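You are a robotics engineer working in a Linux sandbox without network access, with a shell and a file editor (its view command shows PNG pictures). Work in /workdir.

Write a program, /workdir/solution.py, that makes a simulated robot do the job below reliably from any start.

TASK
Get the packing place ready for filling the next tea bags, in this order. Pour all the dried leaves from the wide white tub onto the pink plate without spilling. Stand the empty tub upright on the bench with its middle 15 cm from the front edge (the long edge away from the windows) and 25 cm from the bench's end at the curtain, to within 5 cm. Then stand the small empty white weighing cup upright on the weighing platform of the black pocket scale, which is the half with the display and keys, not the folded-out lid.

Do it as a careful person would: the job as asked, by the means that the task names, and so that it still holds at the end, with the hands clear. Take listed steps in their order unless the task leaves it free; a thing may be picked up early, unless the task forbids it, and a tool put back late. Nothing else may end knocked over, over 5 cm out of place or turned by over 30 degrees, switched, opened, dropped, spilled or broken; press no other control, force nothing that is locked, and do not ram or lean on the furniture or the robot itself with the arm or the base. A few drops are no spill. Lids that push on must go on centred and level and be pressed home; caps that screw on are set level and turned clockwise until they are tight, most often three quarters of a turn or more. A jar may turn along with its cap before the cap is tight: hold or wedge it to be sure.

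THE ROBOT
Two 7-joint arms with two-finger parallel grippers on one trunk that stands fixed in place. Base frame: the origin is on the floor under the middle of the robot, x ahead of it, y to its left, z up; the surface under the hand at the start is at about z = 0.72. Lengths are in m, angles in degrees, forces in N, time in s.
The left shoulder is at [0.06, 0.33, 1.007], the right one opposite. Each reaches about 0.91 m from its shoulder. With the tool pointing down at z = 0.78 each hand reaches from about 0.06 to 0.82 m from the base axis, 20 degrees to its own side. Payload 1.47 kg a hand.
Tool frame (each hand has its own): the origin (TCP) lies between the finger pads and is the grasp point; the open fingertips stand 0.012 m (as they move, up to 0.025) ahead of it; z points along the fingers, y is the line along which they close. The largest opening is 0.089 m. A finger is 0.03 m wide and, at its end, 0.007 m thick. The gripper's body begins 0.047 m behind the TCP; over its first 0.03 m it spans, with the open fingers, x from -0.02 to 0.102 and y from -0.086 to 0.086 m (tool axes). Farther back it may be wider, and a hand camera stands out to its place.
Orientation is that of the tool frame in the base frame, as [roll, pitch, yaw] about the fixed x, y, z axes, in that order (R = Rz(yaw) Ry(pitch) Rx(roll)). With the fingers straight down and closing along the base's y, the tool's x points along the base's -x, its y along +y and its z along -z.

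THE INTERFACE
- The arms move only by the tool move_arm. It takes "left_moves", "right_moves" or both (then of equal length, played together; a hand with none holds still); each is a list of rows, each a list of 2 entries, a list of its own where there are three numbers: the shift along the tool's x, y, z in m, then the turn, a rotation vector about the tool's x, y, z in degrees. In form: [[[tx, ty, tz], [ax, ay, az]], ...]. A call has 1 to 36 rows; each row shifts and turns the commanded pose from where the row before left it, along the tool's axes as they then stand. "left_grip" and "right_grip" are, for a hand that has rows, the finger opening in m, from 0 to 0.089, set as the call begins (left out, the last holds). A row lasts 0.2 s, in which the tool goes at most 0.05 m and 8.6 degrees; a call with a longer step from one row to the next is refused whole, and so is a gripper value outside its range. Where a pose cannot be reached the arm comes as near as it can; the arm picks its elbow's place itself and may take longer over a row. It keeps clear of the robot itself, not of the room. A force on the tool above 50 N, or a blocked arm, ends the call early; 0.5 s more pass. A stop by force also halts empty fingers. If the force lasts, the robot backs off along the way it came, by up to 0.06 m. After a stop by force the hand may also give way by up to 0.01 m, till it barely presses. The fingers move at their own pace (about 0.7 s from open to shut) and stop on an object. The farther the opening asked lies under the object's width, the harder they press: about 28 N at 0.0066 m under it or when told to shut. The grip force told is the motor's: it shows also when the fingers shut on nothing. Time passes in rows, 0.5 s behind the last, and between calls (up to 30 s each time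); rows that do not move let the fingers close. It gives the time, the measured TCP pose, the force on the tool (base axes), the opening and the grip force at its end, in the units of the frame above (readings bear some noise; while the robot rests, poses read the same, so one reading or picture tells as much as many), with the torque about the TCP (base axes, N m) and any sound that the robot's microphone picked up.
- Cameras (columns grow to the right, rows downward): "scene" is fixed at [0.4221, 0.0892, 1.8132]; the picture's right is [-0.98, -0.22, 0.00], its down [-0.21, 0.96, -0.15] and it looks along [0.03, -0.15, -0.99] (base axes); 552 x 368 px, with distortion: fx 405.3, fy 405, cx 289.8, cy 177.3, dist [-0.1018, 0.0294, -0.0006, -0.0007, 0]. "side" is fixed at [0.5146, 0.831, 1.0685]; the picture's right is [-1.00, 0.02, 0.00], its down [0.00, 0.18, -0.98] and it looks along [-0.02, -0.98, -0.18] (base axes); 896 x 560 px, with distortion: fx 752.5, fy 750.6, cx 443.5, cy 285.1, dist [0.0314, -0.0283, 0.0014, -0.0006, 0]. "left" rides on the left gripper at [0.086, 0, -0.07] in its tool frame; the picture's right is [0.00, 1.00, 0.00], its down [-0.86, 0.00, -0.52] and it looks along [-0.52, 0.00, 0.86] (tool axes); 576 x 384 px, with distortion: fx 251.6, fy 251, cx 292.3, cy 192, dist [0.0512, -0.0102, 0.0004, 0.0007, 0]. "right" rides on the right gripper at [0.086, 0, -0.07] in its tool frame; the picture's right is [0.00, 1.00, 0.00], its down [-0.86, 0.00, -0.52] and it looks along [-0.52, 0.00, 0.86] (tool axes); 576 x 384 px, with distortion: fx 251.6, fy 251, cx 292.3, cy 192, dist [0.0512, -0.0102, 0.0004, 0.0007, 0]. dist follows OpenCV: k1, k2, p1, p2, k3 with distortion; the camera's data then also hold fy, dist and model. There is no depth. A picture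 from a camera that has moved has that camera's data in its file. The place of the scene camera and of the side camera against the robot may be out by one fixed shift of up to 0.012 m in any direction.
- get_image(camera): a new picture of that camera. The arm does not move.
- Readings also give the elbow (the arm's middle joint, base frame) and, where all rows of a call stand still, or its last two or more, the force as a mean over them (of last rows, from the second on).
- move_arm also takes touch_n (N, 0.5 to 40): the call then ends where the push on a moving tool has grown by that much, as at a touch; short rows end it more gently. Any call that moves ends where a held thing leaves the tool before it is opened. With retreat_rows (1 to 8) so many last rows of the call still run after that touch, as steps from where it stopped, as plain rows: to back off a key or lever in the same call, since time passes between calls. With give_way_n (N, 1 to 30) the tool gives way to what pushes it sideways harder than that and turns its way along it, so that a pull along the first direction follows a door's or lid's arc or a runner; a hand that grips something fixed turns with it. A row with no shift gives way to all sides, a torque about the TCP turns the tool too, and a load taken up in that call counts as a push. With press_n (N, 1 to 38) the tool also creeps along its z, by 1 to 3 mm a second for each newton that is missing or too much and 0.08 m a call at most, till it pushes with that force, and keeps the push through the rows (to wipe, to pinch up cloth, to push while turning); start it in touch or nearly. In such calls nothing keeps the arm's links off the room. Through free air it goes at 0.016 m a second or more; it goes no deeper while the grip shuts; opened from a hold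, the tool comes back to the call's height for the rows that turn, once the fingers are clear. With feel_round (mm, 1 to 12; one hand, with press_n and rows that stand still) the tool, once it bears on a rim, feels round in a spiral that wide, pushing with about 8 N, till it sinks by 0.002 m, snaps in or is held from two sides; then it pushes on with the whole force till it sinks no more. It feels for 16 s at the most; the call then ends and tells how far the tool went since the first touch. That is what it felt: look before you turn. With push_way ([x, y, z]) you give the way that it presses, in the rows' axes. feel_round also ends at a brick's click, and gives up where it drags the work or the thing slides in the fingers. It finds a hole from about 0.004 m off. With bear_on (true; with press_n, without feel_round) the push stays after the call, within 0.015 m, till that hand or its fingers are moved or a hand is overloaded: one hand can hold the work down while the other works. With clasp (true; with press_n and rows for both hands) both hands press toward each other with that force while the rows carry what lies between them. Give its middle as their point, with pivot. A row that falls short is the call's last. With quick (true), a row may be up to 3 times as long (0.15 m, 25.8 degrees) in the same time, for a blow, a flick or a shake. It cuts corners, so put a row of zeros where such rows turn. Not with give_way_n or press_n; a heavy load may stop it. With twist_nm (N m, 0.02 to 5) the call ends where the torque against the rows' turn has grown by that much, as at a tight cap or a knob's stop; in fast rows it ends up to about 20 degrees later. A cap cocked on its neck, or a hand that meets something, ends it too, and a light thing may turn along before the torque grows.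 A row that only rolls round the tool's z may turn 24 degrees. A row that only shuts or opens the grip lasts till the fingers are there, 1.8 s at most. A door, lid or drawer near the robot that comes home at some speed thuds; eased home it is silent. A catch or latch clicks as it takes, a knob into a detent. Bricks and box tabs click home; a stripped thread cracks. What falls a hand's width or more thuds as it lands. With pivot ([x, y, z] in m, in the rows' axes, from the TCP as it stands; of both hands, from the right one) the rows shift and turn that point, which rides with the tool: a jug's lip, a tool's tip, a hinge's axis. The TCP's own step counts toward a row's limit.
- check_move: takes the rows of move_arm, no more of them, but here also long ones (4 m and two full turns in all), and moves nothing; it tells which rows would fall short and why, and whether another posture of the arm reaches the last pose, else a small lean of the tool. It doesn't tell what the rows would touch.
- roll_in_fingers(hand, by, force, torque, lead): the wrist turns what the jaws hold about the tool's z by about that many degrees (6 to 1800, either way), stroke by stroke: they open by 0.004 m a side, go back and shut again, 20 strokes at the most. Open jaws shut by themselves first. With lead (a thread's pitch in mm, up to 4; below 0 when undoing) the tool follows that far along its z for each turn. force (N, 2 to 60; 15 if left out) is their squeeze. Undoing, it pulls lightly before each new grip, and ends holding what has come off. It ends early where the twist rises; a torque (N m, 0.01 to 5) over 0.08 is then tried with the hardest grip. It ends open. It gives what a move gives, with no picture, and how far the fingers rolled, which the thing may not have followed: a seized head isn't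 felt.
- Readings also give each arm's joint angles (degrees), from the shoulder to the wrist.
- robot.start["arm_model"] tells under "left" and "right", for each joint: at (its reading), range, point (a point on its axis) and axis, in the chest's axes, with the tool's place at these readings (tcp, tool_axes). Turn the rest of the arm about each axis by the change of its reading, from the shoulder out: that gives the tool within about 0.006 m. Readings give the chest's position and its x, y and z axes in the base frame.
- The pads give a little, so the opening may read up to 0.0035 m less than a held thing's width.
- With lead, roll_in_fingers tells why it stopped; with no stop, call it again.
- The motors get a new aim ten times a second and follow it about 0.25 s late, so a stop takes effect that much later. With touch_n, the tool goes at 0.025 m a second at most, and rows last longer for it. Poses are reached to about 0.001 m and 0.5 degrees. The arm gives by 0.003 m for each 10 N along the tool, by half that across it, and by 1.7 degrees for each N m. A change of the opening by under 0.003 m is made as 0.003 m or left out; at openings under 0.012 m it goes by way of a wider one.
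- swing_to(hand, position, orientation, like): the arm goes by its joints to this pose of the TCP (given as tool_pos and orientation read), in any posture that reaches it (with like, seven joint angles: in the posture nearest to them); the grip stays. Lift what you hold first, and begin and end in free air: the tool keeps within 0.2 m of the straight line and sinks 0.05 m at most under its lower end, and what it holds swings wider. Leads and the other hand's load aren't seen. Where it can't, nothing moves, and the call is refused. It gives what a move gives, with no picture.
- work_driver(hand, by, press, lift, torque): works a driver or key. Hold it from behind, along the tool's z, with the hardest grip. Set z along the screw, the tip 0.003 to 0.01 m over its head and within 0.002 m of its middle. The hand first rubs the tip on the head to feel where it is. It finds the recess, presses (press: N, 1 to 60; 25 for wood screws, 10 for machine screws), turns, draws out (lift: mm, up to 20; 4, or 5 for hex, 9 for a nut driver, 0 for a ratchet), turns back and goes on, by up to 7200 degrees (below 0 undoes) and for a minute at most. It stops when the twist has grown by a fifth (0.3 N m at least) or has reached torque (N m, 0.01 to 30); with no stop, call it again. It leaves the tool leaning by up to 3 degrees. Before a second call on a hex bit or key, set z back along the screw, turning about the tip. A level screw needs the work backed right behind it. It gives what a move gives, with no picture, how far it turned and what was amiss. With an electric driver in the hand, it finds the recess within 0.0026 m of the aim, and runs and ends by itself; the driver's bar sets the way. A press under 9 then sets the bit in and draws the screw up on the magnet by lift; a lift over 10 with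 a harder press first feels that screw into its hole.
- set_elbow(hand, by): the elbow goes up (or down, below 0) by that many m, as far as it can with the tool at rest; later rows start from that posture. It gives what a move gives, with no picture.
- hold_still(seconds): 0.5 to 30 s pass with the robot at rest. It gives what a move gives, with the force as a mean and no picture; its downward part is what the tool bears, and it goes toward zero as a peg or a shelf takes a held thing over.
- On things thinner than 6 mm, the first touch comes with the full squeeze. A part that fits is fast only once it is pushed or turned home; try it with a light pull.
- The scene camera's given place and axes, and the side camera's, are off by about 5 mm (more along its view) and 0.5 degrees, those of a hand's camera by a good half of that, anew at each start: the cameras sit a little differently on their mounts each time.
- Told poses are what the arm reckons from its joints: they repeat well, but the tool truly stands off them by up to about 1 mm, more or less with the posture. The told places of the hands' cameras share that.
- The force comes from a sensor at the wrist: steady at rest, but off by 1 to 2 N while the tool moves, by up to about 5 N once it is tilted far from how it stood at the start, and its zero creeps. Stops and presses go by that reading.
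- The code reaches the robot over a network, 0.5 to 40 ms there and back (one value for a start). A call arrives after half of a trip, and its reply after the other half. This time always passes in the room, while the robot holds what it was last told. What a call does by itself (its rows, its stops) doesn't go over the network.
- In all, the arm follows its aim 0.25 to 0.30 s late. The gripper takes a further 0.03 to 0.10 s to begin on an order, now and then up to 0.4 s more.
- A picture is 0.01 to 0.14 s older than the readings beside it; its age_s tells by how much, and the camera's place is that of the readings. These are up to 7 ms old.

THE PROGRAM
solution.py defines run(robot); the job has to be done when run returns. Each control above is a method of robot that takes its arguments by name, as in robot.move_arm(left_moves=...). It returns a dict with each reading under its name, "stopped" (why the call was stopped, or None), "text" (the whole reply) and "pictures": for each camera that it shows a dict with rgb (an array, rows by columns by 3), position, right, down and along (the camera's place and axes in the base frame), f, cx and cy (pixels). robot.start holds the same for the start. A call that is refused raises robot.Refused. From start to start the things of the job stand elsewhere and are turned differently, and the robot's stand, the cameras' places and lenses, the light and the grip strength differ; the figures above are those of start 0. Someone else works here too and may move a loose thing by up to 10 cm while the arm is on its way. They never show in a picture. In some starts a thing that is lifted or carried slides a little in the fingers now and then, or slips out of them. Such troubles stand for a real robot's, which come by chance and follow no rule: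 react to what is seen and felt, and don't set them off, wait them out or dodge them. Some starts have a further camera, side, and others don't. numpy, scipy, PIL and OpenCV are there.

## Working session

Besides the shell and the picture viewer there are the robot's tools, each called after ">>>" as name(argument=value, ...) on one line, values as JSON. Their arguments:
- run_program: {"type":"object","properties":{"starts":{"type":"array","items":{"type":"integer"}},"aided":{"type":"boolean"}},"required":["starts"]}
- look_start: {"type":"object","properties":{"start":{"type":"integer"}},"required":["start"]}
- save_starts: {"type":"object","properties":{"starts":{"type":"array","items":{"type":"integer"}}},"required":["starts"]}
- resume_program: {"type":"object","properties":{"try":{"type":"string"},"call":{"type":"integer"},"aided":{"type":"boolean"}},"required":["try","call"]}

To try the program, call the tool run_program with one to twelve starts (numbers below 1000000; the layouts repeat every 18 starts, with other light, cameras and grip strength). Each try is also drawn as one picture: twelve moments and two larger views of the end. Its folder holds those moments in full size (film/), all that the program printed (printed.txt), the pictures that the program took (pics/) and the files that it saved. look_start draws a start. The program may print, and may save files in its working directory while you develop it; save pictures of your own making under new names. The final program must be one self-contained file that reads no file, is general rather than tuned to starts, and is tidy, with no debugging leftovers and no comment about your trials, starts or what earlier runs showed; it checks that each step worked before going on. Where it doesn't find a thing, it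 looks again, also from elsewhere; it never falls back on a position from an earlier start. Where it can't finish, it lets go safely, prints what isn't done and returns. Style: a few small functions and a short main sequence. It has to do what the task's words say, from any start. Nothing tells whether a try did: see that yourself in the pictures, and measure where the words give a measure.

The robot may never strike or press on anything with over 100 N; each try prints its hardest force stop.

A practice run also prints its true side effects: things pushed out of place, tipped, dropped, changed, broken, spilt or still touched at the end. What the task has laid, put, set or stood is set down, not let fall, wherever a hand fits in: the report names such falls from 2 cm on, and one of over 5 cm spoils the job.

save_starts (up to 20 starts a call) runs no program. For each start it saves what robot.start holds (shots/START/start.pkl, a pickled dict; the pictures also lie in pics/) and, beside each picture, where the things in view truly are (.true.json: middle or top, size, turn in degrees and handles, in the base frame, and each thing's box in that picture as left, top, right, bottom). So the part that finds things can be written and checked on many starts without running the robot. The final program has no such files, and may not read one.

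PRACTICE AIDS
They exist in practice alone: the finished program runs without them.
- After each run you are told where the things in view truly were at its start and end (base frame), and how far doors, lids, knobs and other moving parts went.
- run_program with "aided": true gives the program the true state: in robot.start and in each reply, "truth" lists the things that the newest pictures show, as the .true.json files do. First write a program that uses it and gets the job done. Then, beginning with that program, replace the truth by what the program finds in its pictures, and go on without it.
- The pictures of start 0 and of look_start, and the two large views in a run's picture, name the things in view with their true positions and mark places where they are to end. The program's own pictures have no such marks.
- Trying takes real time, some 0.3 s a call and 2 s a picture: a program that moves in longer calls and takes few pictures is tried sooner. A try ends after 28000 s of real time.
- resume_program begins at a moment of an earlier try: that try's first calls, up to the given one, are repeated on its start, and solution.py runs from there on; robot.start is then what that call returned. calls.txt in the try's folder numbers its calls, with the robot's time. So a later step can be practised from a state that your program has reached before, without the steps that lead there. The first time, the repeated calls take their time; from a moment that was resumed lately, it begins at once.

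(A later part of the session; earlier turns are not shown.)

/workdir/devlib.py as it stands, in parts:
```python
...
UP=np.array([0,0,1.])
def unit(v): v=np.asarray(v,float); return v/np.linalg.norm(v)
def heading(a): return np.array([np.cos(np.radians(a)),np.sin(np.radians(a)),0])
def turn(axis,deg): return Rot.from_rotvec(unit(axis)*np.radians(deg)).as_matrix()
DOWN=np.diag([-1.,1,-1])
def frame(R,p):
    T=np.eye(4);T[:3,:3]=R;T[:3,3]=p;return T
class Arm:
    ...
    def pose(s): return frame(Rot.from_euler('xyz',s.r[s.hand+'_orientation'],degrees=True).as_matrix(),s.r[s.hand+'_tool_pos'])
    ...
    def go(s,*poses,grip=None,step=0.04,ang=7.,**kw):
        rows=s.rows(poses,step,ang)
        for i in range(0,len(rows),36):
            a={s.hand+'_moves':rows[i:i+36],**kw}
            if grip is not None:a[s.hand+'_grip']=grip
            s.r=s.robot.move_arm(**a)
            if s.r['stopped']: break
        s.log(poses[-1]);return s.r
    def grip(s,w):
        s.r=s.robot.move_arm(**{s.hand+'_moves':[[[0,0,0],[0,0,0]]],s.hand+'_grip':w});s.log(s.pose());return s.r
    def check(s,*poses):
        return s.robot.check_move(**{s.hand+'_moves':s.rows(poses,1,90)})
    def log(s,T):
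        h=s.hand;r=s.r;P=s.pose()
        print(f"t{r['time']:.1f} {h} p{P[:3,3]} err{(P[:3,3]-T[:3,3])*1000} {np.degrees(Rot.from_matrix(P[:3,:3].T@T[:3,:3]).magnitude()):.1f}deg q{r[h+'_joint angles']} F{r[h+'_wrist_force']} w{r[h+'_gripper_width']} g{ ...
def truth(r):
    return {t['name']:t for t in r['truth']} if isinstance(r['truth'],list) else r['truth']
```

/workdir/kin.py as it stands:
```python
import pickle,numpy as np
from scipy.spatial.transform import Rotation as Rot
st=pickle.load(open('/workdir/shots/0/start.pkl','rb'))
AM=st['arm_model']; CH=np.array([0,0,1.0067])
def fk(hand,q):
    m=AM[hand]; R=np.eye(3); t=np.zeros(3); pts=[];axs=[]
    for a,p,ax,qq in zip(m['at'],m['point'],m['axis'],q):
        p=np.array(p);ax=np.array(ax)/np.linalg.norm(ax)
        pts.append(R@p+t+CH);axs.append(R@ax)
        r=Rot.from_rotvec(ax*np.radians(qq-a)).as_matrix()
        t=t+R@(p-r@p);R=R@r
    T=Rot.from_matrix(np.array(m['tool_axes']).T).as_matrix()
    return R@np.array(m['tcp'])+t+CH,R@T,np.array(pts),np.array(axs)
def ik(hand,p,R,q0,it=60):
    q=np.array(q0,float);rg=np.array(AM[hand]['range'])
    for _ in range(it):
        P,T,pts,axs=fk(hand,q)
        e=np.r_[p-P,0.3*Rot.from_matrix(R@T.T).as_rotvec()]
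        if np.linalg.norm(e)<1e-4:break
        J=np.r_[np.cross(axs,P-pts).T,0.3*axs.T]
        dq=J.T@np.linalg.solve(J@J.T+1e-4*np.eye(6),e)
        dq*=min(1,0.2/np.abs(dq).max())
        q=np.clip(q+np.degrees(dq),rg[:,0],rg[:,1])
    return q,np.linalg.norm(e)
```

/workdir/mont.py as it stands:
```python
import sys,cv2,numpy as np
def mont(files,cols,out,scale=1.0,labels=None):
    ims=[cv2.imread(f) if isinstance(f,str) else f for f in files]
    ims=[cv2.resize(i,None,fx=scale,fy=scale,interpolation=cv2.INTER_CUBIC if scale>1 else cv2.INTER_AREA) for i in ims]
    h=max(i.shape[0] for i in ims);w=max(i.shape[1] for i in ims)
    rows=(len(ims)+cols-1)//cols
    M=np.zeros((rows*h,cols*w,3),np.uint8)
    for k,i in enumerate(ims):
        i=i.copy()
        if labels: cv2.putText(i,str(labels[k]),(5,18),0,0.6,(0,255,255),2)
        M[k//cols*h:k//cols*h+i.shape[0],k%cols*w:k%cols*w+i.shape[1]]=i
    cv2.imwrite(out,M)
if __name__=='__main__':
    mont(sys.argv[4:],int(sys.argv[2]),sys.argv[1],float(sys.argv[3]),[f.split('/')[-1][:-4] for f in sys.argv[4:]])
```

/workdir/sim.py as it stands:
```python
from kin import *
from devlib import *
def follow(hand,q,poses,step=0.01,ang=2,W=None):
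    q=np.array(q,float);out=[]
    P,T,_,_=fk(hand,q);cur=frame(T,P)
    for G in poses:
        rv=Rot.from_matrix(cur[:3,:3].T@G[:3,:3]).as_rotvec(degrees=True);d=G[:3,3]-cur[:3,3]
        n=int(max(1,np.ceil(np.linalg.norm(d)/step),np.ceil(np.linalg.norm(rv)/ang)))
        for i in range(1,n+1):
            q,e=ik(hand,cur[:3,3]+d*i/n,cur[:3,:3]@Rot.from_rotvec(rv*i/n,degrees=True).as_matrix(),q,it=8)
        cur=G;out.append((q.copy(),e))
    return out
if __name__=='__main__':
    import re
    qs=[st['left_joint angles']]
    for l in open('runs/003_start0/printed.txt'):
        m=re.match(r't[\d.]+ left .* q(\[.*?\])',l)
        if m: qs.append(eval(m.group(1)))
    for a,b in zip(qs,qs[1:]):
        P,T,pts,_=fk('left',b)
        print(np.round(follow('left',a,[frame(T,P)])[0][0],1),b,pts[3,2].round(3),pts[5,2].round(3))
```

```bash
cd /workdir; cat > simpour.py <<'E'
from sim import *
import json,glob,sys
def things(s):
    th={}
    for f in glob.glob(f'shots/{s}/pics/*.true.json'):
        for t in json.load(open(f))['things']: th[t['name']]=t
    return th
print('J6 axis',fk('left',[-35.9,117,95,93.6,-31,-4.8,-176])[3][5], fk('left',[0,30,0,90,0,60,180])[3][5], fk('right',[0,30,0,90,0,60,180])[3][5])
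def low(hand,q):
    P,T,pts,ax=fk(hand,q)
    j6=pts[5];j7=P-0.247*T[:,2]
    return min(j6[2]+0.06*ax[5][2],j7[2],j6[2]-0.02*ax[5][2])-0.045, pts[3][2]
def trial(s,az,flip,verbose=False):
    th=things(s);q=pickle.load(open(f'shots/{s}/start.pkl','rb'))['left_joint angles']
    tub=np.array(th['leaf tub']['centre']);tub[2]=0.72
    plate=np.array(th['plastic plate']['centre'])
    u=heading(az);side=np.cross(UP,u)
    R=turn(side,10)@turn(UP,az+(270 if flip else 90))@DOWN
    G=frame(R,tub+u*0.0565+UP*0.055);hold=np.linalg.inv(frame(np.eye(3),tub))@G
    lip=-u*0.059+UP*0.056
    def tp(t,at):
        Rt=turn(side,-t);return frame(Rt,at-Rt@lip)@hold
    P0=fk('left',q)[0]
    q=list(q)
    if flip: q[6]+=az+270
    P=[frame(R,G[:3,3]+UP*0.1),G,frame(R,G[:3,3]+UP*0.05)]
    back=unit([0.06-plate[0],0.33-plate[1],0])
    for t in [20,40,50,60,70,80,90,100,110,120,130]:
        at=plate+back*np.interp(t,[20,40,50,60,70],[0.22,0.11,0.07,0.04,0.01]);at[2]=np.interp(t,[20,50,70,100,110,120,130],[0.82,0.80,0.78,0.775,0.78,0.80,0.84])
        P.append(tp(t,at))
    P+=P[-2:2:-1]
    out=follow('left',q,P)
    if verbose:
        for q,e in out: print(np.round(q),round(e,4),np.round(low('left',q),3),fk('left',q)[2][5].round(2))
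    Q=np.array([o[0] for o in out])
    return max(o[1] for o in out),min(low('left',o[0])[0] for o in out),min(low('left',o[0])[1] for o in out),np.abs(Q[:,6]).max(),np.abs(Q[:,4]).max(),Q[:,3].min(),Q[:,5].min()
if __name__=='__main__':
  for az in (-40,-50,-60,-70):
    print('az',az)
    for s in (0,1,9,12,13,14): print(s,np.round(trial(s,az,True),3))
  trial(0,-60,True,True)
E
python3 simpour.py
```

```text
J6 axis [ 0.1208 -0.0447 -0.9917] [ 0.0002  1.     -0.    ] [0. 1. 0.]
az -40
0 [  0.457   0.814   0.882  78.143  52.305  60.168 -24.941]
1 [  0.      0.68    0.924 114.946  74.155  72.629 -63.904]
9 [  0.      0.692   0.996 102.155  63.343  79.835 -83.93 ]
12 [  0.      0.761   1.166  72.847 154.069  85.101  25.398]
13 [  0.      0.761   1.079  80.71  131.724  48.655  21.486]
14 [  0.      0.761   1.102  93.201 141.531  57.697   5.174]
az -50
0 [  0.      0.761   0.999  89.341 101.858  57.939   9.386]
1 [  0.16    0.77    0.872 112.458  90.321  33.832 -86.499]
9 [ 0.064  0.75   0.876 91.46  64.508 86.847 -7.006]
12 [  0.      0.761   1.15   69.241 138.378  84.4    35.4  ]
13 [  0.      0.761   1.065  69.21  117.195  43.602  34.408]
14 [  0.      0.761   1.086  82.441 123.309  56.459  20.392]
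az -60
0 [ 0.     0.761  1.026 71.22  92.909 52.733 27.181]
1 [ 0.018  0.763  0.872 99.321 44.493 69.299 -0.292]
9 [ 0.017  0.763  0.878 83.951 37.571 85.785 10.227]
12 [  0.      0.761   1.126  62.705 126.114  81.117  45.339]
13 [  0.      0.761   1.007  55.028 105.706  23.537  47.508]
14 [  0.      0.761   1.063  69.072 109.684  51.703  34.227]
az -70
0 [ 0.     0.761  1.008 55.457 85.972 41.34  42.665]
1 [ 0.     0.761  0.905 91.59  34.71  69.327 20.007]
9 [ 0.007  0.753  0.88  76.601 34.931 79.838 24.858]
12 [  0.      0.761   1.091  54.02  116.358  75.16   45.015]
13 [ 0.019  0.741  0.927 48.807 49.947  7.049 49.069]
14 [ 0.     0.761  1.026 54.354 99.38  40.454 47.68 ]
[ 57.  32. -23.  90.   9.  70.  63.] 0.0 [1.073 1.229] [ 0.46 -0.01  1.13]
[ 56.  40. -21.  94.  12.  58.  62.] 0.0 [0.973 1.198] [ 0.46 -0.01  1.03]
[ 57.  36. -22.  93.  10.  64.  62.] 0.0001 [1.023 1.216] [ 0.46 -0.01  1.08]
[ 39.  45. -18.  74.  22.  56.  46.] 0.0 [1.04  1.179] [0.57 0.06 1.09]
[28. 55. -9. 58. 34. 47. 35.] 0.0 [1.003 1.133] [0.62 0.08 1.07]
[23. 58. -2. 55. 41. 41. 27.] 0.0 [0.975 1.118] [0.64 0.1  1.05]
[18. 60.  6. 55. 49. 34. 15.] 0.0 [0.944 1.109] [0.64 0.11 1.03]
[12. 64. 16. 53. 58. 31.  1.] 0.0 [0.914 1.089] [0.65 0.13 1.01]
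[  2.  62.  29.  63.  71.  27. -22.] 0.0 [0.906 1.104] [0.64 0.15 1.  ]
[ -8.  64.  39.  69.  83.  30. -42.] 0.0 [0.89 1.1 ] [0.64 0.19 0.99]
[-15.  68.  45.  73.  90.  38. -56.] 0.0 [0.844 1.084] [0.64 0.22 0.95]
[-20.  72.  48.  75.  93.  47. -65.] 0.0 [0.801 1.062] [0.63 0.25 0.91]
[-24.  77.  50.  76.  93.  57. -69.] 0.0 [0.771 1.04 ] [0.63 0.27 0.88]
[-26.  80.  53.  76.  93.  65. -71.] 0.0 [0.761 1.026] [0.62 0.28 0.87]
[-24.  77.  50.  76.  93.  57. -69.] 0.0 [0.771 1.041] [0.63 0.27 0.88]
[-20.  72.  48.  75.  93.  47. -65.] 0.0 [0.801 1.062] [0.63 0.25 0.91]
[-15.  68.  45.  73.  90.  38. -56.] 0.0 [0.844 1.084] [0.64 0.22 0.95]
[ -8.  64.  39.  69.  83.  30. -42.] 0.0 [0.89 1.1 ] [0.64 0.19 0.99]
[  2.  62.  29.  63.  71.  27. -22.] 0.0 [0.906 1.104] [0.64 0.15 1.  ]
[12. 64. 16. 53. 57. 30.  1.] 0.0 [0.914 1.089] [0.65 0.13 1.01]
[17. 60.  6. 56. 49. 34. 15.] 0.0 [0.944 1.109] [0.64 0.11 1.03]
[23. 58. -2. 55. 40. 41. 27.] 0.0 [0.975 1.118] [0.64 0.1  1.05]
[28. 55. -8. 58. 34. 47. 35.] 0.0 [1.002 1.133] [0.62 0.08 1.07]
[ 39.  45. -17.  74.  21.  56.  46.] 0.0 [1.04  1.179] [0.57 0.06 1.09]
```

```bash
cd /workdir; cat > reach.py <<'E'
from sim import *
S=np.array([0.06,-0.33,1.007])
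def reach(c,beta,az,ahead=0.006):
    t=heading(az)*np.sin(np.radians(beta))-UP*np.cos(np.radians(beta))
    v=c-(0.247+ahead)*t-S;a=v@t;b=np.linalg.norm(v-a*t)
    return np.hypot(a,b-0.076)
P,T,pts,ax=fk('right',[0,0,0,0,0,0,0])
print('max',np.linalg.norm(pts[3]-pts[1])+np.linalg.norm(pts[5]-pts[3]))
for j4 in (-3,0,5,10,20,30,40):
    P,T,pts,ax=fk('right',[0,0,0,j4,0,0,0]);print(j4,np.linalg.norm(pts[5]-pts[1]))
for c in ([0.922,-0.229,0.776],[0.857,-0.236,0.776],[0.849,-0.224,0.776],[0.777,-0.12,0.776]):
    print(c)
    for beta in (35,45,50,55,60,65,70):
        print(beta,np.round([reach(np.array(c),beta,az) for az in (7,0,-5,-10,-15,-20,-30,-40)],3))
E
python3 reach.py
```

```text
max 0.6488213883428564
-3 0.6324310974966737
0 0.6359958071732805
5 0.6409744111489789
10 0.6447416028253092
20 0.6486148276407723
30 0.6475853901171837
40 0.6416612866252469
[0.922, -0.229, 0.776]
35 [0.664 0.665 0.666 0.669 0.673 0.677 0.69  0.705]
45 [0.644 0.645 0.646 0.649 0.653 0.658 0.672 0.691]
50 [0.638 0.639 0.64  0.642 0.646 0.651 0.665 0.685]
55 [0.635 0.635 0.636 0.638 0.641 0.646 0.66  0.681]
60 [0.634 0.634 0.634 0.635 0.638 0.642 0.657 0.678]
65 [0.636 0.635 0.634 0.634 0.636 0.64  0.654 0.677]
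70 [0.642 0.638 0.635 0.634 0.635 0.639 0.653 0.676]
[0.857, -0.236, 0.776]
35 [0.599 0.6   0.602 0.604 0.608 0.613 0.625 0.641]
45 [0.58  0.58  0.582 0.585 0.589 0.594 0.607 0.627]
50 [0.574 0.575 0.576 0.578 0.582 0.587 0.601 0.621]
55 [0.571 0.572 0.572 0.574 0.577 0.582 0.596 0.617]
60 [0.571 0.571 0.571 0.572 0.574 0.579 0.593 0.615]
65 [0.574 0.573 0.571 0.571 0.573 0.577 0.591 0.614]
70 [0.58  0.576 0.572 0.571 0.572 0.576 0.59  0.614]
[0.849, -0.224, 0.776]
35 [0.593 0.594 0.596 0.598 0.602 0.607 0.62  0.636]
45 [0.573 0.574 0.576 0.579 0.583 0.588 0.603 0.622]
50 [0.568 0.569 0.57  0.573 0.576 0.582 0.596 0.617]
55 [0.565 0.565 0.566 0.568 0.572 0.577 0.592 0.613]
60 [0.565 0.565 0.565 0.566 0.569 0.573 0.588 0.611]
65 [0.568 0.566 0.565 0.565 0.567 0.571 0.587 0.61 ]
70 [0.574 0.569 0.566 0.565 0.566 0.57  0.586 0.61 ]
[0.777, -0.12, 0.776]
35 [0.546 0.549 0.553 0.557 0.563 0.569 0.585 0.605]
45 [0.527 0.53  0.534 0.539 0.545 0.552 0.571 0.595]
50 [0.521 0.524 0.527 0.532 0.538 0.546 0.566 0.592]
55 [0.518 0.52  0.523 0.528 0.534 0.542 0.563 0.59 ]
60 [0.518 0.518 0.52  0.524 0.531 0.539 0.561 0.589]
65 [0.519 0.518 0.519 0.523 0.529 0.537 0.56  0.589]
70 [0.521 0.518 0.519 0.522 0.528 0.537 0.56  0.591]
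```

```bash
cd /workdir; cat >> devlib.py <<'E'
def aim(az,tilt):
    "hand leaning `tilt` degrees towards heading az, camera on the upper side"
    return turn(UP,az)@turn([0,1,0],-tilt)@np.diag([1.,-1,-1])
E
python3 - <<'E'
from sim import *
for h,p,az,t in (('right',[0.38,-0.48,1.05],30,20),('left',[0.42,0.15,1.10],0,10),('left',[0.36,0.42,1.05],0,20),('right',[0.45,-0.22,1.08],0,15)):
    q,e=ik(h,np.array(p),aim(az,t),[0,-10,0,110,0,70,0]);print(h,np.round(q),e,fk(h,q)[2][[3,5]])
E
cat > e2.py <<'E'
LOG=[];TH={}
def snap(robot,arm,tag,cam=None):
    cam=cam or arm.hand
    r=robot.get_image(camera=cam);th=truth(r)
    for n in ('leaf tub','weighing cup','plastic plate','scale platform'):
        if n in th:
            a,b=TH.get(n),th[n];c=lambda t:np.array(t.get('centre',t.get('top')))
            if a is None or np.linalg.norm(c(a)-c(b))>0.0015 or a.get('tilt')!=b.get('tilt'): print('   ',tag,n,c(b),b['yaw'],b.get('tilt'))
    TH.update(th)
    LOG.append(dict(tag=tag,cam=cam,pic=r['pictures'][cam],pose=arm.pose(),width=arm.r[arm.hand+'_gripper_width'],truth=dict(TH),seen=list(th)))
def at(n): t=TH[n];return np.array(t.get('centre',t.get('top')))
def swing(arm,T,like):
    arm.r=arm.robot.swing_to(hand=arm.hand,position=T[:3,3].tolist(),orientation=Rot.from_matrix(T[:3,:3]).as_euler('xyz',degrees=True).tolist(),like=like);arm.log(T)
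def elbow(arm):
    try: arm.r=arm.robot.set_elbow(hand=arm.hand,by=0.2);arm.log(arm.pose())
    except arm.robot.Refused as e: print('refused',e)
def shifted(T,d): T=T.copy();T[:3,3]+=d;return T
def run(robot):
    try: job(robot)
    finally: pickle.dump(LOG,open('log.pkl','wb'))
def job(robot):
    TH.update(truth(robot.start))
    L=Arm(robot,'left');A=Arm(robot,'right')
    swing(A,frame(aim(30,20),[0.38,-0.48,1.05]),[-30,-20,0,125,0,60,-60]);L.r=A.r
    swing(L,frame(aim(0,10),[0.42,0.15,1.10]),[25,-10,0,110,0,70,25])
    snap(robot,L,'surveyL');snap(robot,L,'scene0','scene')
    L.go(frame(aim(-10,45),[0.58,0.12,1.05]));snap(robot,L,'plate')
    az=-58;u=heading(az);side=np.cross(UP,u)
    R=turn(side,10)@aim(az+90,0)
    for k in range(4):
        tub=at('leaf tub');tub[2]=0.72
        G=frame(R,tub+u*0.0565+UP*0.055)
        L.go(shifted(G,-0.08*R[:,2]),grip=0.04);snap(robot,L,'hover tub')
        if np.linalg.norm((at('leaf tub')-tub)[:2])<0.003:break
    elbow(L)
    hold=np.linalg.inv(frame(np.eye(3),tub))@G
    L.go(G,step=0.02);snap(robot,L,'at tub')
    L.grip(0.0)
    L.go(shifted(G,UP*0.05),step=0.015);snap(robot,L,'lifted')
    plate=at('plastic plate');lip=-u*0.059+UP*0.056
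    back=unit([0.06-plate[0],0.33-plate[1],0])
    def tp(t):
        p=plate+back*np.interp(t,[20,40,50,60,70],[0.22,0.11,0.07,0.04,0.01]);p[2]=np.interp(t,[20,50,70,100,110,120,130],[0.82,0.80,0.78,0.775,0.78,0.80,0.84])
        Rt=turn(side,-t);return frame(Rt,p-Rt@lip)@hold
    L.go(tp(20),step=0.025,ang=4);elbow(L);snap(robot,L,'t20')
    print(L.check(*[tp(t) for t in range(30,131,10)])['text'])
    L.go(*[tp(t) for t in (30,40,50,60)],step=0.02,ang=4);snap(robot,L,'t60')
    L.go(*[tp(t) for t in (70,80,90,100)],step=0.02,ang=2);snap(robot,L,'t100')
    L.go(*[tp(t) for t in (110,120)],step=0.02,ang=1.5);snap(robot,L,'t120');snap(robot,L,'t120','side')
    L.go(*[tp(t) for t in range(110,19,-10)],step=0.03,ang=6);snap(robot,L,'back')
    b=at('packing bench');goal=np.array([b[0]-0.355+0.15,b[1]+0.66-0.25,0.72])
    P=frame(np.eye(3),goal)@hold
    L.go(shifted(P,UP*0.05),shifted(P,UP*0.012),step=0.03);snap(robot,L,'over goal')
    L.go(shifted(P,-UP*0.008),step=0.003,touch_n=3)
    L.grip(0.035);L.go(shifted(L.pose(),-0.09*R[:,2]),step=0.025);snap(robot,L,'left tub')
    L.go(frame(aim(0,20),[0.36,0.42,1.05]));A.r=L.r
    A.go(frame(aim(0,15),[0.45,-0.22,1.08]));snap(robot,A,'surveyR');snap(robot,A,'scene1','scene')
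    A.go(frame(aim(0,45),[0.58,-0.17,1.03]));snap(robot,A,'surveyR2')
    S=np.array([0.06,-0.33,1.007]);beta=55
    def reach(T):
        t=T[:3,2];v=T[:3,3]-0.247*t-S;a=v@t;return np.hypot(a,np.linalg.norm(v-a*t)-0.076)
    def cuppose(c,az):
        R=aim(az,beta);return frame(R,c+UP*0.034-0.006*R[:,2])
    def placing():
        for a in range(-25,11,5):
            if reach(cuppose(at('scale platform'),a))<0.638:break
        return cuppose(at('scale platform'),a)
    A.go(shifted(placing(),UP*0.09));snap(robot,A,'over scale')
    A.go(frame(aim(20,beta),[0.55,-0.17,0.92]))
    for k in range(4):
        cup=at('weighing cup');cup[2]=0.72
        for a in range(0,150,10):
            G=cuppose(cup,a)
            if reach(G)>0.33:break
        print('cup az',a,reach(G))
        A.go(shifted(G,UP*0.08),grip=0.089);snap(robot,A,'hover cup')
        if np.linalg.norm((at('weighing cup')-cup)[:2])<0.003:break
    A.go(G,step=0.02);snap(robot,A,'at cup');snap(robot,A,'at cup','side')
    A.grip(0.052)
    A.go(shifted(G,UP*0.06),step=0.015);snap(robot,A,'cup lifted')
    A.go(frame(aim(0,beta),[0.55,-0.17,0.82]),step=0.03)
    P=placing()
    A.go(shifted(P,UP*0.05-0.08*P[:3,0]/np.linalg.norm(P[:2,0])*[1,1,0]),step=0.03);snap(robot,A,'before scale')
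    P=placing()
    A.go(shifted(P,UP*0.03),step=0.03);snap(robot,A,'above scale')
    A.go(shifted(P,UP*0.008),step=0.01)
    A.go(shifted(P,-UP*0.006),step=0.002,touch_n=2);snap(robot,A,'down');snap(robot,A,'down','side');snap(robot,A,'down','scene')
    A.grip(0.075);A.go(shifted(A.pose(),UP*0.05-0.03*P[:3,2]),step=0.015);snap(robot,A,'left cup')
    A.go(frame(aim(0,40),[0.5,-0.2,1.0]))
E
cat devlib.py e2.py > solution.py
```

```text
right [ -3. -37. -25. 137.   2.  65. -56.] 1.6624354998133996e-05 [[-0.0798 -0.3446  1.2691]
 [ 0.2409 -0.4876  1.2673]]
left [  9. -23.  16. 119.   2.  74.  24.] 9.004710803663529e-07 [[-0.009   0.3264  1.2962]
 [ 0.3088  0.1809  1.331 ]]
left [ -7. -51. -11. 149.  -4.  62. -14.] 6.988944391844465e-05 [[-0.1337  0.3169  1.2323]
 [ 0.2062  0.4019  1.2567]]
right [  6. -26.  10. 128.   1.  64.  15.] 8.03866990409824e-05 [[-0.0242 -0.3293  1.2922]
 [ 0.3153 -0.2399  1.2993]]
```

>>> run_program(starts=[10], aided=true)

```text
start 10: the program ran to its end; ended at 76 s after 64 calls; force stops 0; side effects: none; picture: runs/004_start10/film.png
truly, at the start (base frame, m): leaf tub middle [0.404, 0.044, 0.748], turned 17.0 degrees; plastic plate middle [0.815, 0.06, 0.734], turned -90.0 degrees; packing bench top [0.635, -0.26, 0.72], turned -90.0 degrees; weighing cup middle [0.49, -0.243, 0.738], turned -45.0 degrees; scale platform top [0.922, -0.229, 0.74], turned 18.0 degrees; crimping iron jaw middle [0.651, -0.093, 0.735], turned to 16.0 degrees (shut 16.0, open 0.0); mini crimping iron middle [0.682, -0.112, 0.735], turned 93.0 degrees; dried leaf middle [0.624, -0.024, 0.724], turned 45.0 degrees; dried leaf middle [0.636, -0.012, 0.724], turned 8.0 degrees; unsealed tea bag middle [0.649, 0.063, 0.725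], its own corners [[0.671, 0.103, 0.726], [0.617, 0.096, 0.726], [0.627, 0.026, 0.725], [0.681, 0.034, 0.725]], 100% lying open; leaf sack middle [0.777, -0.407, 0.908], turned -90.0 degrees
truly, at the end (base frame, m): leaf tub middle [0.432, 0.146, 0.748], turned 17.0 degrees; plastic plate middle [0.815, 0.06, 0.734], turned -90.0 degrees; packing bench top [0.635, -0.26, 0.72], turned -90.0 degrees; weighing cup middle [0.922, -0.229, 0.758], turned -130.0 degrees; scale platform top [0.922, -0.229, 0.74], turned 18.0 degrees; crimping iron switch middle [0.689, -0.131, 0.747], slid to 0.007 (shut 0.0, open 0.007); crimping iron jaw middle [0.651, -0.093, 0.735], turned to 16.0 degrees (shut 16.0, open 0.0); mini crimping iron middle [0.682, -0.112, 0.735], turned 93.0 degrees; dried leaf middle [0.624, -0.024, 0.724], turned 45.0 degrees; dried leaf middle [0.636, -0.012, 0.724], turned 8.0 degrees; leaf sack middle [0.777, -0.407, 0.908], turned -90.0 degrees; unsealed tea bag middle [0.649, 0.063, 0.725], its own corners [[0.671, 0.103, 0.726], [0.617, 0.096, 0.726], [0.627, 0.026, 0.725], [0.681, 0.034, 0.725]], 100% lying open
truly, parts that move: crimping iron jaw turns from 16 (shut) to 0 (open) degrees: 16 at the start, 16 to 16 on the way, 16 at the end; crimping iron switch slides from 0 (shut) to 7 (open) mm: 7 at the start, 7 to 7 on the way, 7 at the end; scale tare key slides from 0 (shut) to 2 (open) mm: -0 at the start, -0 to -0 on the way, -0 at the end; scale power key slides from 0 (shut) to 2 (open) mm: -0 at the start, -0 to -0 on the way, -0 at the end; scale lid turns from 0 (shut) to 180 (open) degrees: 180 at the start, 180 to 180 on the way, 180 at the end
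38 -0.8284  1.2585] 0.2deg q[-159.8, -69.2, 155.6, 56.2, 6.6, 4.4, 21.0] F[-0.2, 0.8, -1.6] w0.0887 g0.1 
t53.4 right p[ 0.5496 -0.1703  0.9194] err[-0.4 -0.3 -0.6] 0.3deg q[-126.7, -6.8, 139.8, 154.2, -14.1, -35.3, 11.1] F[-0.2, 0.8, -1.1] w0.0887 g0.0 
cup az 80 0.3491076367732793
t55.7 right p[ 0.4896 -0.2475  0.8374] err[ 0.4535  0.3402 -0.0415] 0.3deg q[-166.2, -49.7, 139.7, 114.6, -95.9, -86.8, 20.8] F[0.8, 0.0, 0.9] w0.0887 g0.1 
t57.0 right p[ 0.4895 -0.2472  0.7577] err[0.3535 0.6402 0.2585] 0.3deg q[-169.9, -61.3, 144.8, 111.0, -89.9, -85.6, 13.6] F[0.7, -0.3, 0.8] w0.0887 g0.1 
t58.2 right p[ 0.4895 -0.2474  0.7581] err[0. 0. 0.] 0.0deg q[-169.5, -61.0, 144.5, 111.0, -90.1, -85.3, 14.1] F[0.7, -0.3, 1.9] w0.0556 g8.6 
t59.5 right p[ 0.4887 -0.2477  0.8175] err[-0.4465  0.1402  0.0585] 0.2deg q[-166.7, -52.3, 140.6, 114.8, -94.1, -86.4, 18.6] F[0.5, 0.0, 1.2] w0.0556 g8.2 
    cup lifted weighing cup [ 0.49  -0.243  0.797] -45.0 1
t62.6 right p[ 0.5498 -0.1704  0.8197] err[-0.2 -0.4 -0.3] 0.3deg q[-114.0, -34.8, 144.7, 148.7, 22.6, -44.1, 20.9] F[-0.4, 0.6, -1.4] w0.0556 g8.0 
t65.1 right p[ 0.8383 -0.2208  0.8274] err[ 0.8918  0.7992 -0.0415] 0.3deg q[-150.2, -59.0, 151.5, 86.7, 1.9, -13.0, 28.6] F[-0.2, 1.4, -1.5] w0.0556 g8.3 
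    before scale weighing cup [ 0.843 -0.221  0.807] -130.0 0
t66.3 right p[ 0.9167 -0.2284  0.8072] err[-0.4038  0.1716 -0.2415] 0.3deg q[-161.6, -77.4, 155.6, 50.5, 1.2, 1.8, 28.0] F[-0.4, 0.6, -1.5] w0.0556 g7.6 
    above scale weighing cup [ 0.921 -0.229  0.787] -130.0 1
t67.5 right p[ 0.917  -0.2286  0.785 ] err[-0.1038 -0.0284 -0.4415] 0.3deg q[-162.4, -81.2, 155.4, 46.6, 1.7, 2.4, 28.5] F[-0.3, 0.9, -1.2] w0.0556 g8.3 
t69.3 right p[ 0.9174 -0.2286  0.7785] err[ 0.2962 -0.0284  7.0585] 0.2deg q[-162.7, -82.7, 155.0, 45.1, 2.1, 2.3, 28.8] F[-0.1, 0.7, -0.6] w0.0556 g8.2 stopped in row 6 (right hand): the force on the tool changed by as much as was asked; the commanded pose now lies on the row's line, as far along as the tool got
    down weighing cup [ 0.922 -0.229  0.758] -130.0 0
t70.4 right p[ 0.9174 -0.2287  0.7784] err[0. 0. 0.] 0.0deg q[-162.7, -82.7, 155.0, 45.1, 2.1, 2.3, 28.8] F[-0.2, 0.8, -1.2] w0.0749 g0.1 
t72.1 right p[ 0.8924 -0.226   0.8461] err[-0.519   0.5582  0.4927] 0.0deg q[-157.6, -65.5, 155.7, 67.3, 1.7, -2.3, 25.8] F[-0.2, 1.0, -1.4] w0.0749 g0.0 
t75.6 right p[ 0.5002 -0.1998  0.9994] err[ 0.2  0.2 -0.6] 0.2deg q[-19.8, -30.0, 41.1, 151.3, 15.6, 14.9, 10.1] F[-0.1, 0.7, -1.2] w0.0749 g0.1
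```

```bash
cd /workdir; ls runs/004_start10; sed -E 's/err\[[^]]*\] //; s/; the commanded.*//' runs/004_start10/printed.txt | head -42 | cut -c1-170
cat > showlog.py <<'E'
import sys,pickle,cv2
from mont import mont
L=pickle.load(open(sys.argv[1]+'/log.pkl','rb'))
tags=sys.argv[4:]
S=[l for l in L if (not tags and l['cam'] in('left','right')) or l['tag'] in tags or l['cam'] in tags]
ims=[l['pic']['rgb'][:,:,::-1] for l in S]
ims=[cv2.resize(i,(576,int(i.shape[0]*576/i.shape[1])),interpolation=cv2.INTER_AREA) for i in ims]
mont(ims,int(sys.argv[2]),'v/a.png',float(sys.argv[3]),[l['tag'] for l in S])
E
python3 showlog.py runs/004_start10 4 0.7 left right side
```

```text
calls.txt
film
film.png
log.pkl
pics
printed.txt
solution.py
t2.7 right p[ 0.3806 -0.4799  1.0498] 0.4deg q[-23.3, -33.2, -10.2, 137.1, 13.5, 66.8, -66.5] F[0.1, -0.1, -0.2] w0.0887 g0.0 
t6.8 left p[0.4206 0.1499 1.0997] 0.2deg q[27.1, -21.7, 1.7, 119.0, -4.3, 73.9, 29.9] F[0.1, -0.2, 0.0] w0.0887 g0.0 
t8.6 left p[0.5793 0.1193 1.0505] 0.2deg q[16.9, -8.4, 4.6, 131.3, -31.4, 14.8, 39.0] F[0.4, -0.3, -0.3] w0.0887 g0.0 
t11.3 left p[ 0.4409 -0.0162  0.8539] 0.2deg q[30.5, 23.5, 14.4, 104.6, -9.1, 62.6, 81.3] F[-0.1, 0.2, -0.1] w0.04 g0.0 
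t12.1 left p[ 0.4411 -0.0159  0.8541] 0.0deg q[30.5, 23.4, 14.5, 104.7, -9.1, 62.5, 81.2] F[-0.2, 0.1, -0.2] w0.04 g0.1 
t13.6 left p[ 0.434  -0.0041  0.7751] 0.4deg q[30.9, 29.0, 12.9, 110.7, -11.4, 51.1, 82.3] F[0.0, 0.0, 0.6] w0.0403 g0.0 
t14.8 left p[ 0.4343 -0.0046  0.7773] 0.0deg q[31.0, 29.3, 12.9, 109.7, -11.5, 52.5, 82.4] F[-0.3, 0.2, 4.6] w0.0056 g26.8 
t16.1 left p[ 0.4331 -0.0025  0.8228] 0.7deg q[30.0, 23.2, 13.8, 110.7, -9.3, 56.1, 81.0] F[-0.1, 0.1, -0.7] w0.0056 g26.2 
    lifted leaf tub [0.406 0.041 0.791] 17.0 5
t18.6 left p[0.6658 0.0416 0.8576] 0.2deg q[15.0, 40.0, 12.0, 81.6, -2.4, 50.8, 57.0] F[-0.2, -0.1, -0.5] w0.0052 g26.4 
t19.4 left p[0.6655 0.042  0.8583] 0.0deg q[15.1, 39.9, 11.9, 81.7, -2.4, 50.8, 57.1] F[0.0, 0.0, -0.5] w0.0052 g26.5 
    t20 leaf tub [0.646 0.074 0.811] 19.0 25
every row is in reach
t22.6 left p[0.8087 0.0243 0.8893] 0.4deg q[-3.8, 60.1, 36.7, 66.7, 13.2, 24.5, 28.0] F[0.3, 0.1, 0.0] w0.0052 g26.3 
    t60 leaf tub [0.809 0.024 0.829] 26.0 64
t27.7 left p[0.7952 0.0793 0.8895] 0.3deg q[-36.2, 99.5, 86.9, 84.5, 15.0, 10.1, -24.5] F[0.3, -0.4, 0.2] w0.0052 g26.1 
    t100 leaf tub [0.816 0.046 0.845] 36.0 105
t31.0 left p[0.7762 0.112  0.8999] 0.2deg q[-42.0, 112.8, 93.0, 84.3, 27.9, 25.2, -48.0] F[0.6, -0.3, 0.6] w0.0052 g26.3 
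    t120 leaf tub [0.804 0.067 0.871] 41.0 125
t35.6 left p[0.6658 0.0426 0.8592] 0.3deg q[20.9, 39.1, 4.0, 81.9, 3.8, 50.6, 54.0] F[0.2, 0.5, 0.1] w0.0052 g26.8 
    back leaf tub [0.645 0.074 0.813] 19.0 25
t38.1 left p[0.459  0.1011 0.7862] 0.2deg q[30.2, 20.4, 1.4, 121.6, -6.5, 47.2, 68.1] F[0.0, 0.3, -0.6] w0.0052 g26.7 
    over goal leaf tub [0.432 0.145 0.755] 17.0 5
t39.4 left p[0.4599 0.1016 0.7821] 0.2deg q[30.1, 21.0, 1.3, 121.5, -6.7, 46.7, 68.2] F[-0.5, 0.3, 1.0] w0.0052 g26.1 stopped in row 4 (left hand): the force on the tool 
t40.5 left p[0.4599 0.1016 0.7821] 0.0deg q[30.1, 21.0, 1.3, 121.5, -6.7, 46.8, 68.2] F[-0.4, 0.0, 0.2] w0.0347 g0.0 
t41.9 left p[0.4671 0.0882 0.8704] 0.0deg q[30.5, 13.8, 2.1, 114.8, -5.4, 60.6, 67.5] F[0.0, 0.4, -0.1] w0.0347 g0.1 
    left tub leaf tub [0.432 0.146 0.748] 17.0 0
t44.4 left p[0.3598 0.4204 1.0492] 0.3deg q[16.1, -56.9, -26.0, 148.3, -22.5, 65.8, 2.8] F[-0.2, 0.2, -0.9] w0.0347 g0.0 
t46.3 right p[ 0.45   -0.2194  1.0803] 0.3deg q[-24.5, -32.1, 33.1, 126.9, 16.5, 66.3, 2.1] F[-0.1, 0.3, -0.4] w0.0887 g0.0 
t48.0 right p[ 0.5804 -0.1696  1.0301] 0.2deg q[-43.1, -20.1, 61.5, 136.9, 7.2, 10.4, 17.0] F[0.0, 0.8, -1.2] w0.0887 g0.1 
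t50.6 right p[ 0.9165 -0.2294  0.8687] 0.2deg q[-159.8, -69.2, 155.6, 56.2, 6.6, 4.4, 21.0] F[-0.2, 0.8, -1.6] w0.0887 g0.1 
t53.4 right p[ 0.5496 -0.1703  0.9194] 0.3deg q[-126.7, -6.8, 139.8, 154.2, -14.1, -35.3, 11.1] F[-0.2, 0.8, -1.1] w0.0887 g0.0 
cup az 80 0.3491076367732793
t55.7 right p[ 0.4896 -0.2475  0.8374] 0.3deg q[-166.2, -49.7, 139.7, 114.6, -95.9, -86.8, 20.8] F[0.8, 0.0, 0.9] w0.0887 g0.1 
t57.0 right p[ 0.4895 -0.2472  0.7577] 0.3deg q[-169.9, -61.3, 144.8, 111.0, -89.9, -85.6, 13.6] F[0.7, -0.3, 0.8] w0.0887 g0.1 
t58.2 right p[ 0.4895 -0.2474  0.7581] 0.0deg q[-169.5, -61.0, 144.5, 111.0, -90.1, -85.3, 14.1] F[0.7, -0.3, 1.9] w0.0556 g8.6 
t59.5 right p[ 0.4887 -0.2477  0.8175] 0.2deg q[-166.7, -52.3, 140.6, 114.8, -94.1, -86.4, 18.6] F[0.5, 0.0, 1.2] w0.0556 g8.2 
    cup lifted weighing cup [ 0.49  -0.243  0.797] -45.0 1
t62.6 right p[ 0.5498 -0.1704  0.8197] 0.3deg q[-114.0, -34.8, 144.7, 148.7, 22.6, -44.1, 20.9] F[-0.4, 0.6, -1.4] w0.0556 g8.0 
t65.1 right p[ 0.8383 -0.2208  0.8274] 0.3deg q[-150.2, -59.0, 151.5, 86.7, 1.9, -13.0, 28.6] F[-0.2, 1.4, -1.5] w0.0556 g8.3 
    before scale weighing cup [ 0.843 -0.221  0.807] -130.0 0
t66.3 right p[ 0.9167 -0.2284  0.8072] 0.3deg q[-161.6, -77.4, 155.6, 50.5, 1.2, 1.8, 28.0] F[-0.4, 0.6, -1.5] w0.0556 g7.6 
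```

View /workdir/v/a.png

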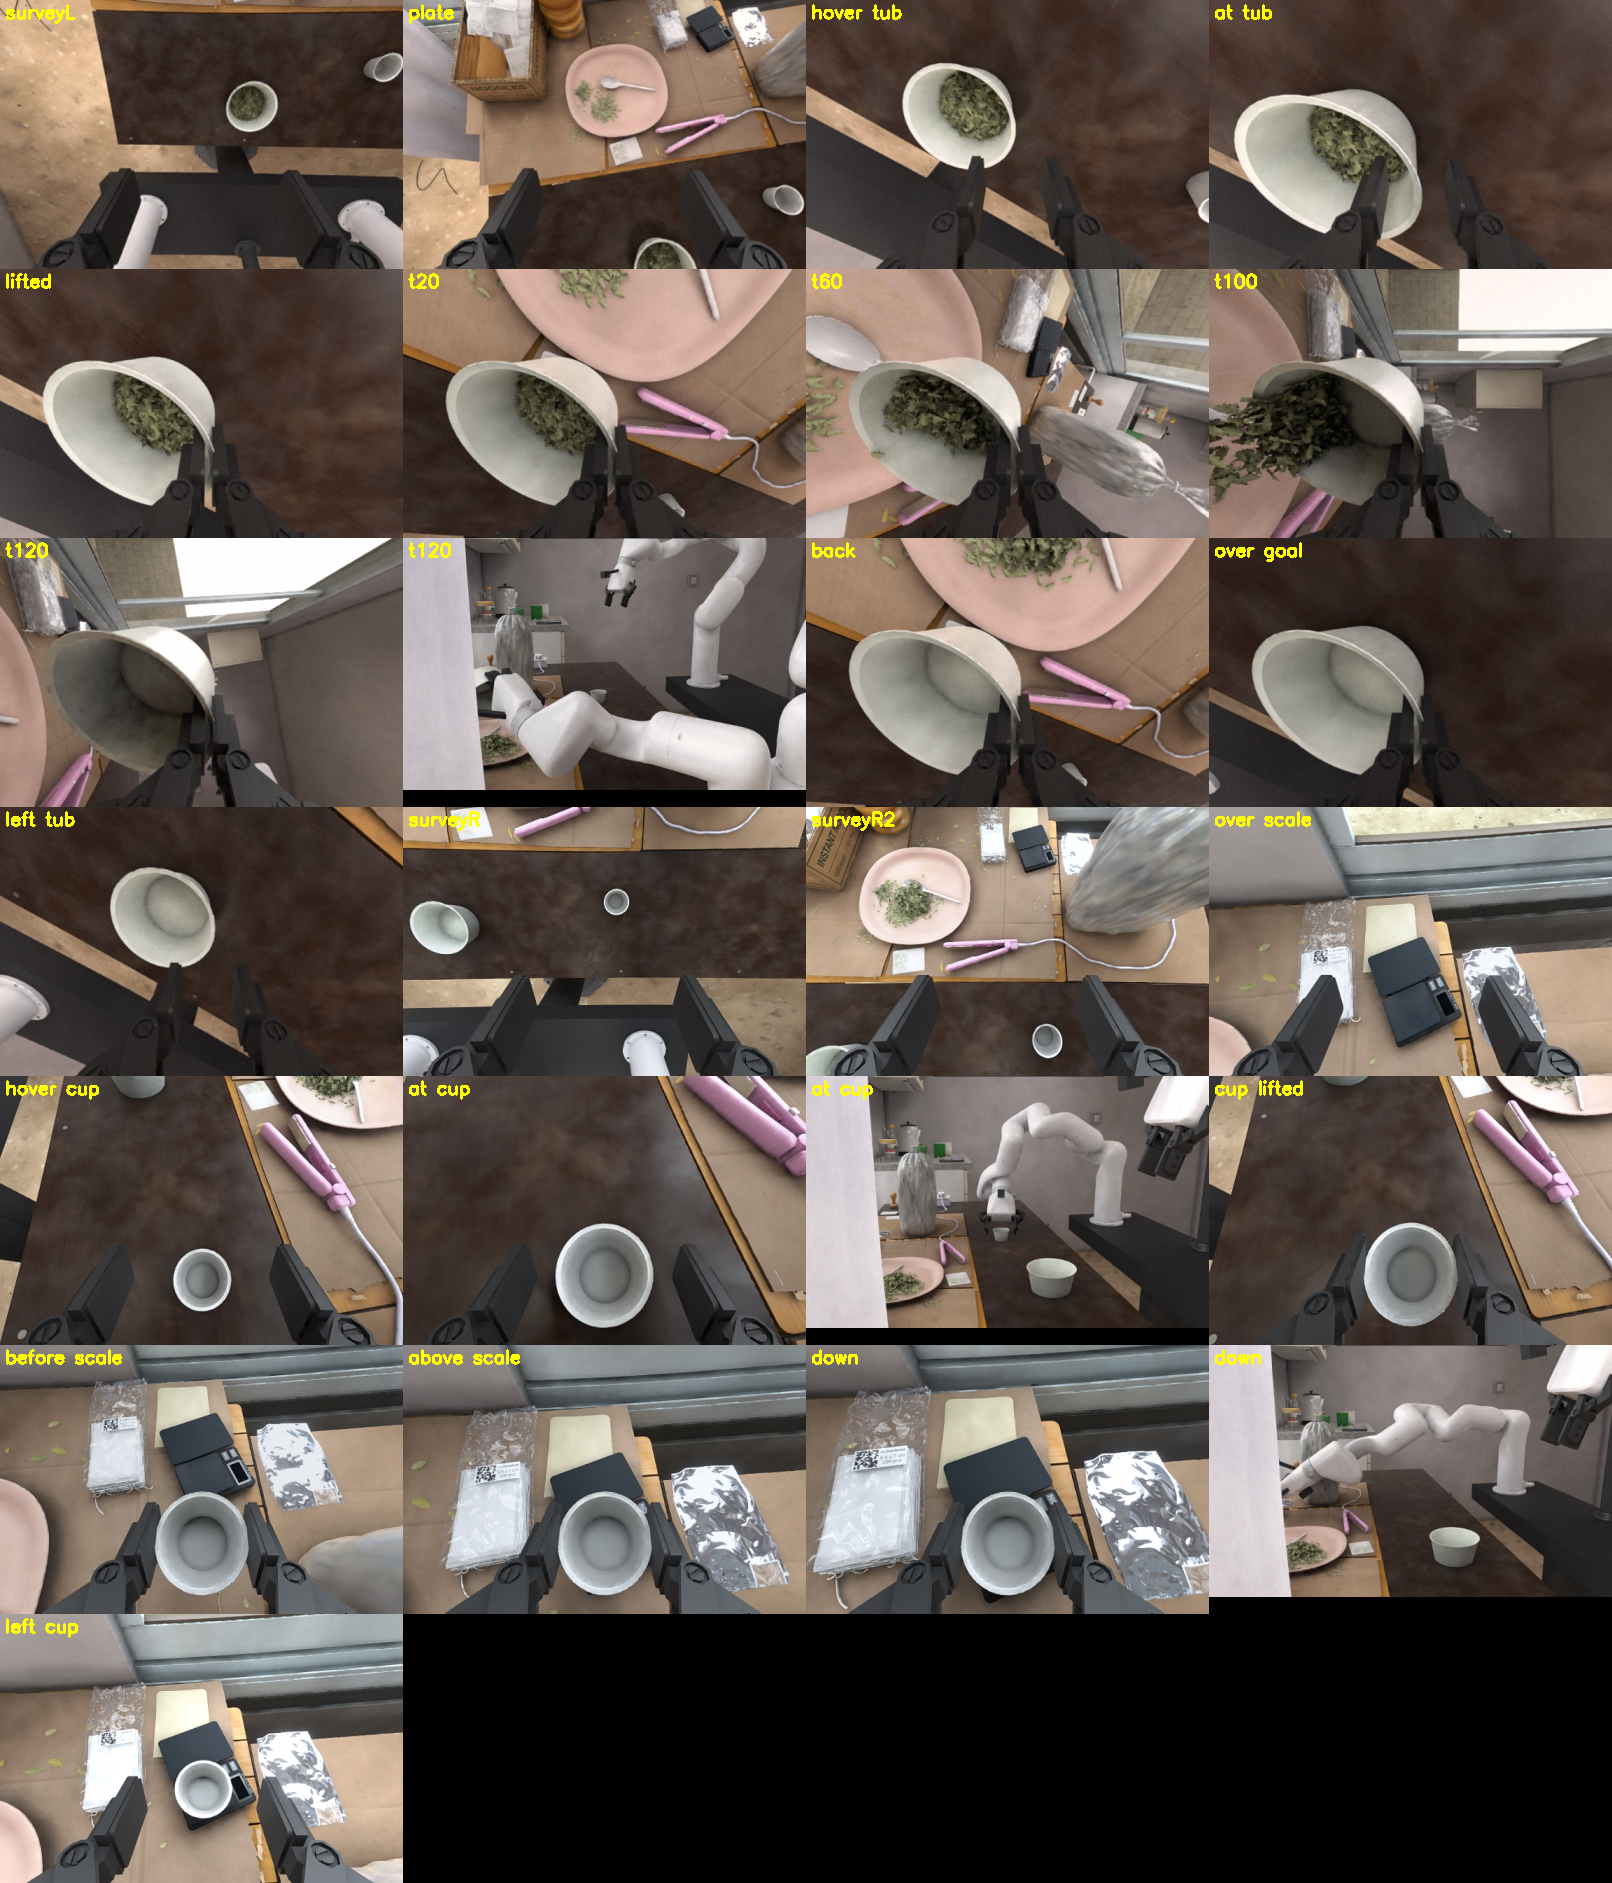

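```bash
cd /workdir; python3 - <<'E'
s=open('e2.py').read()
s=s.replace("R=turn(side,10)@aim(az+90,0)","R=turn(side,6)@aim(az+90,0)")
s=s.replace("""snap(robot,L,'t60')""","""elbow(L);snap(robot,L,'t60')""")
s=s.replace("""L.go(*[tp(t) for t in (70,80,90,100)],step=0.02,ang=2);snap(robot,L,'t100')""","""L.go(*[tp(t) for t in (70,80,90)],step=0.02,ang=2);elbow(L);snap(robot,L,'t90')""")
s=s.replace("for t in (110,120)]","for t in (100,110,120)]")
s=s.replace("""    print(L.check(*[tp(t) for t in range(30,131,10)])['text'])\n""","")
s=s.replace("""    swing(A,frame(aim(30,20),[0.38,-0.48,1.05]),[-30,-20,0,125,0,60,-60]);L.r=A.r
    swing(L,frame(aim(0,10),[0.42,0.15,1.10]),[25,-10,0,110,0,70,25])""","""    sw(A,frame(aim(0,20),[0.40,-0.48,1.05]));L.r=A.r
    sw(L,frame(aim(0,15),[0.44,0.10,1.12]))""")
s=s.replace("L.go(frame(aim(-10,45),[0.58,0.12,1.05]))","L.go(frame(aim(0,35),[0.66,0.10,1.05]))")
s=s.replace("L.go(shifted(G,-0.08*R[:,2]),grip=0.04);snap","(sw(L,shifted(G,-0.08*R[:,2])) if k==0 else L.go(shifted(G,-0.08*R[:,2])));L.grip(0.04);snap")
s=s.replace("    elbow(L)\n    hold","    hold")
i=s.index("    L.go(frame(aim(0,20),[0.36,0.42,1.05]))")
s=s[:i]+'''    L.go(shifted(L.pose(),UP*0.1));sw(L,frame(aim(0,20),[0.40,0.42,1.05]));A.r=L.r
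    sw(A,frame(aim(0,15),[0.44,-0.2,1.12]));snap(robot,A,'surveyR');snap(robot,A,'scene1','scene')
    A.go(frame(aim(0,35),[0.62,-0.15,1.05]));snap(robot,A,'surveyR2')
    S=np.array([0.06,-0.33,1.007])
    def reach(T):
        t=T[:3,2];v=T[:3,3]-0.247*t-S;a=v@t;return np.hypot(a,np.linalg.norm(v-a*t)-0.076)
    def cuppose(c,az,beta):
        R=aim(az,beta);return frame(R,c+UP*0.033-0.006*R[:,2])
    def placing(bs):
        for a in range(-25,11,5):
            for b in bs:
                if reach(cuppose(at('scale platform'),a,b))<0.638:return cuppose(at('scale platform'),a,b),b,a
    P,beta,paz=placing((35,45,55));print('beta',beta,paz)
    A.go(shifted(P,UP*0.08-0.06*heading(paz)));snap(robot,A,'over scale')
    A.go(frame(aim(0,beta),[0.58,-0.17,0.92]))
    for k in range(4):
        cup=at('weighing cup');cup[2]=0.72
        for a in range(0,150,10):
            G=cuppose(cup,a,beta)
            if reach(G)>0.30:break
        print('cup az',a,reach(G))
        (sw(A,shifted(G,UP*0.1)) if k==0 else A.go(shifted(G,UP*0.1)));snap(robot,A,'hover cup')
        if np.linalg.norm((at('weighing cup')-cup)[:2])<0.003:break
    A.go(G,step=0.02);snap(robot,A,'at cup')
    A.grip(0.051)
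    A.go(shifted(G,UP*0.05),step=0.015);snap(robot,A,'cup lifted')
    A.go(frame(aim(0,beta),[0.55,-0.17,0.81]),step=0.03);snap(robot,A,'cup mid')
    P,_,paz=placing([beta])
    A.go(shifted(P,UP*0.04-0.11*heading(paz)),step=0.03);snap(robot,A,'before scale')
    P,_,paz=placing([beta])
    A.go(shifted(P,UP*0.03),shifted(P,UP*0.008),step=0.02);snap(robot,A,'above scale')
    A.go(shifted(P,-UP*0.006),step=0.002,touch_n=2);snap(robot,A,'down','side')
    A.grip(0.075);A.go(shifted(A.pose(),UP*0.05-0.03*P[:3,2]),step=0.015);snap(robot,A,'left cup')
    A.go(frame(aim(0,35),[0.6,-0.17,1.0]));snap(robot,A,'end')
def sw(arm,T):
    sgn=-1 if arm.hand=='left' else 1
    w=T[:3,3]-0.247*T[:3,2]-0.076*T[:3,0]-[0.06,-0.33*sgn,0]
    h=np.degrees(np.arctan2(w[1],w[0]));yaw=np.degrees(np.arctan2(-T[1,1]*0+T[0,1],-T[1,1]))
    like=[sgn*h,20,0,110,0,30,sgn*(h-yaw)];print('like',np.round(like))
    swing(arm,T,like)
'''
s=s.replace("""    try: job(robot)
""","""    import contextlib
    try:
        with open('out.txt','w') as f,contextlib.redirect_stdout(f): job(robot)
""")
open('e2.py','w').write(s)
E
cat devlib.py e2.py > solution.py
```

```text
(no output)
```

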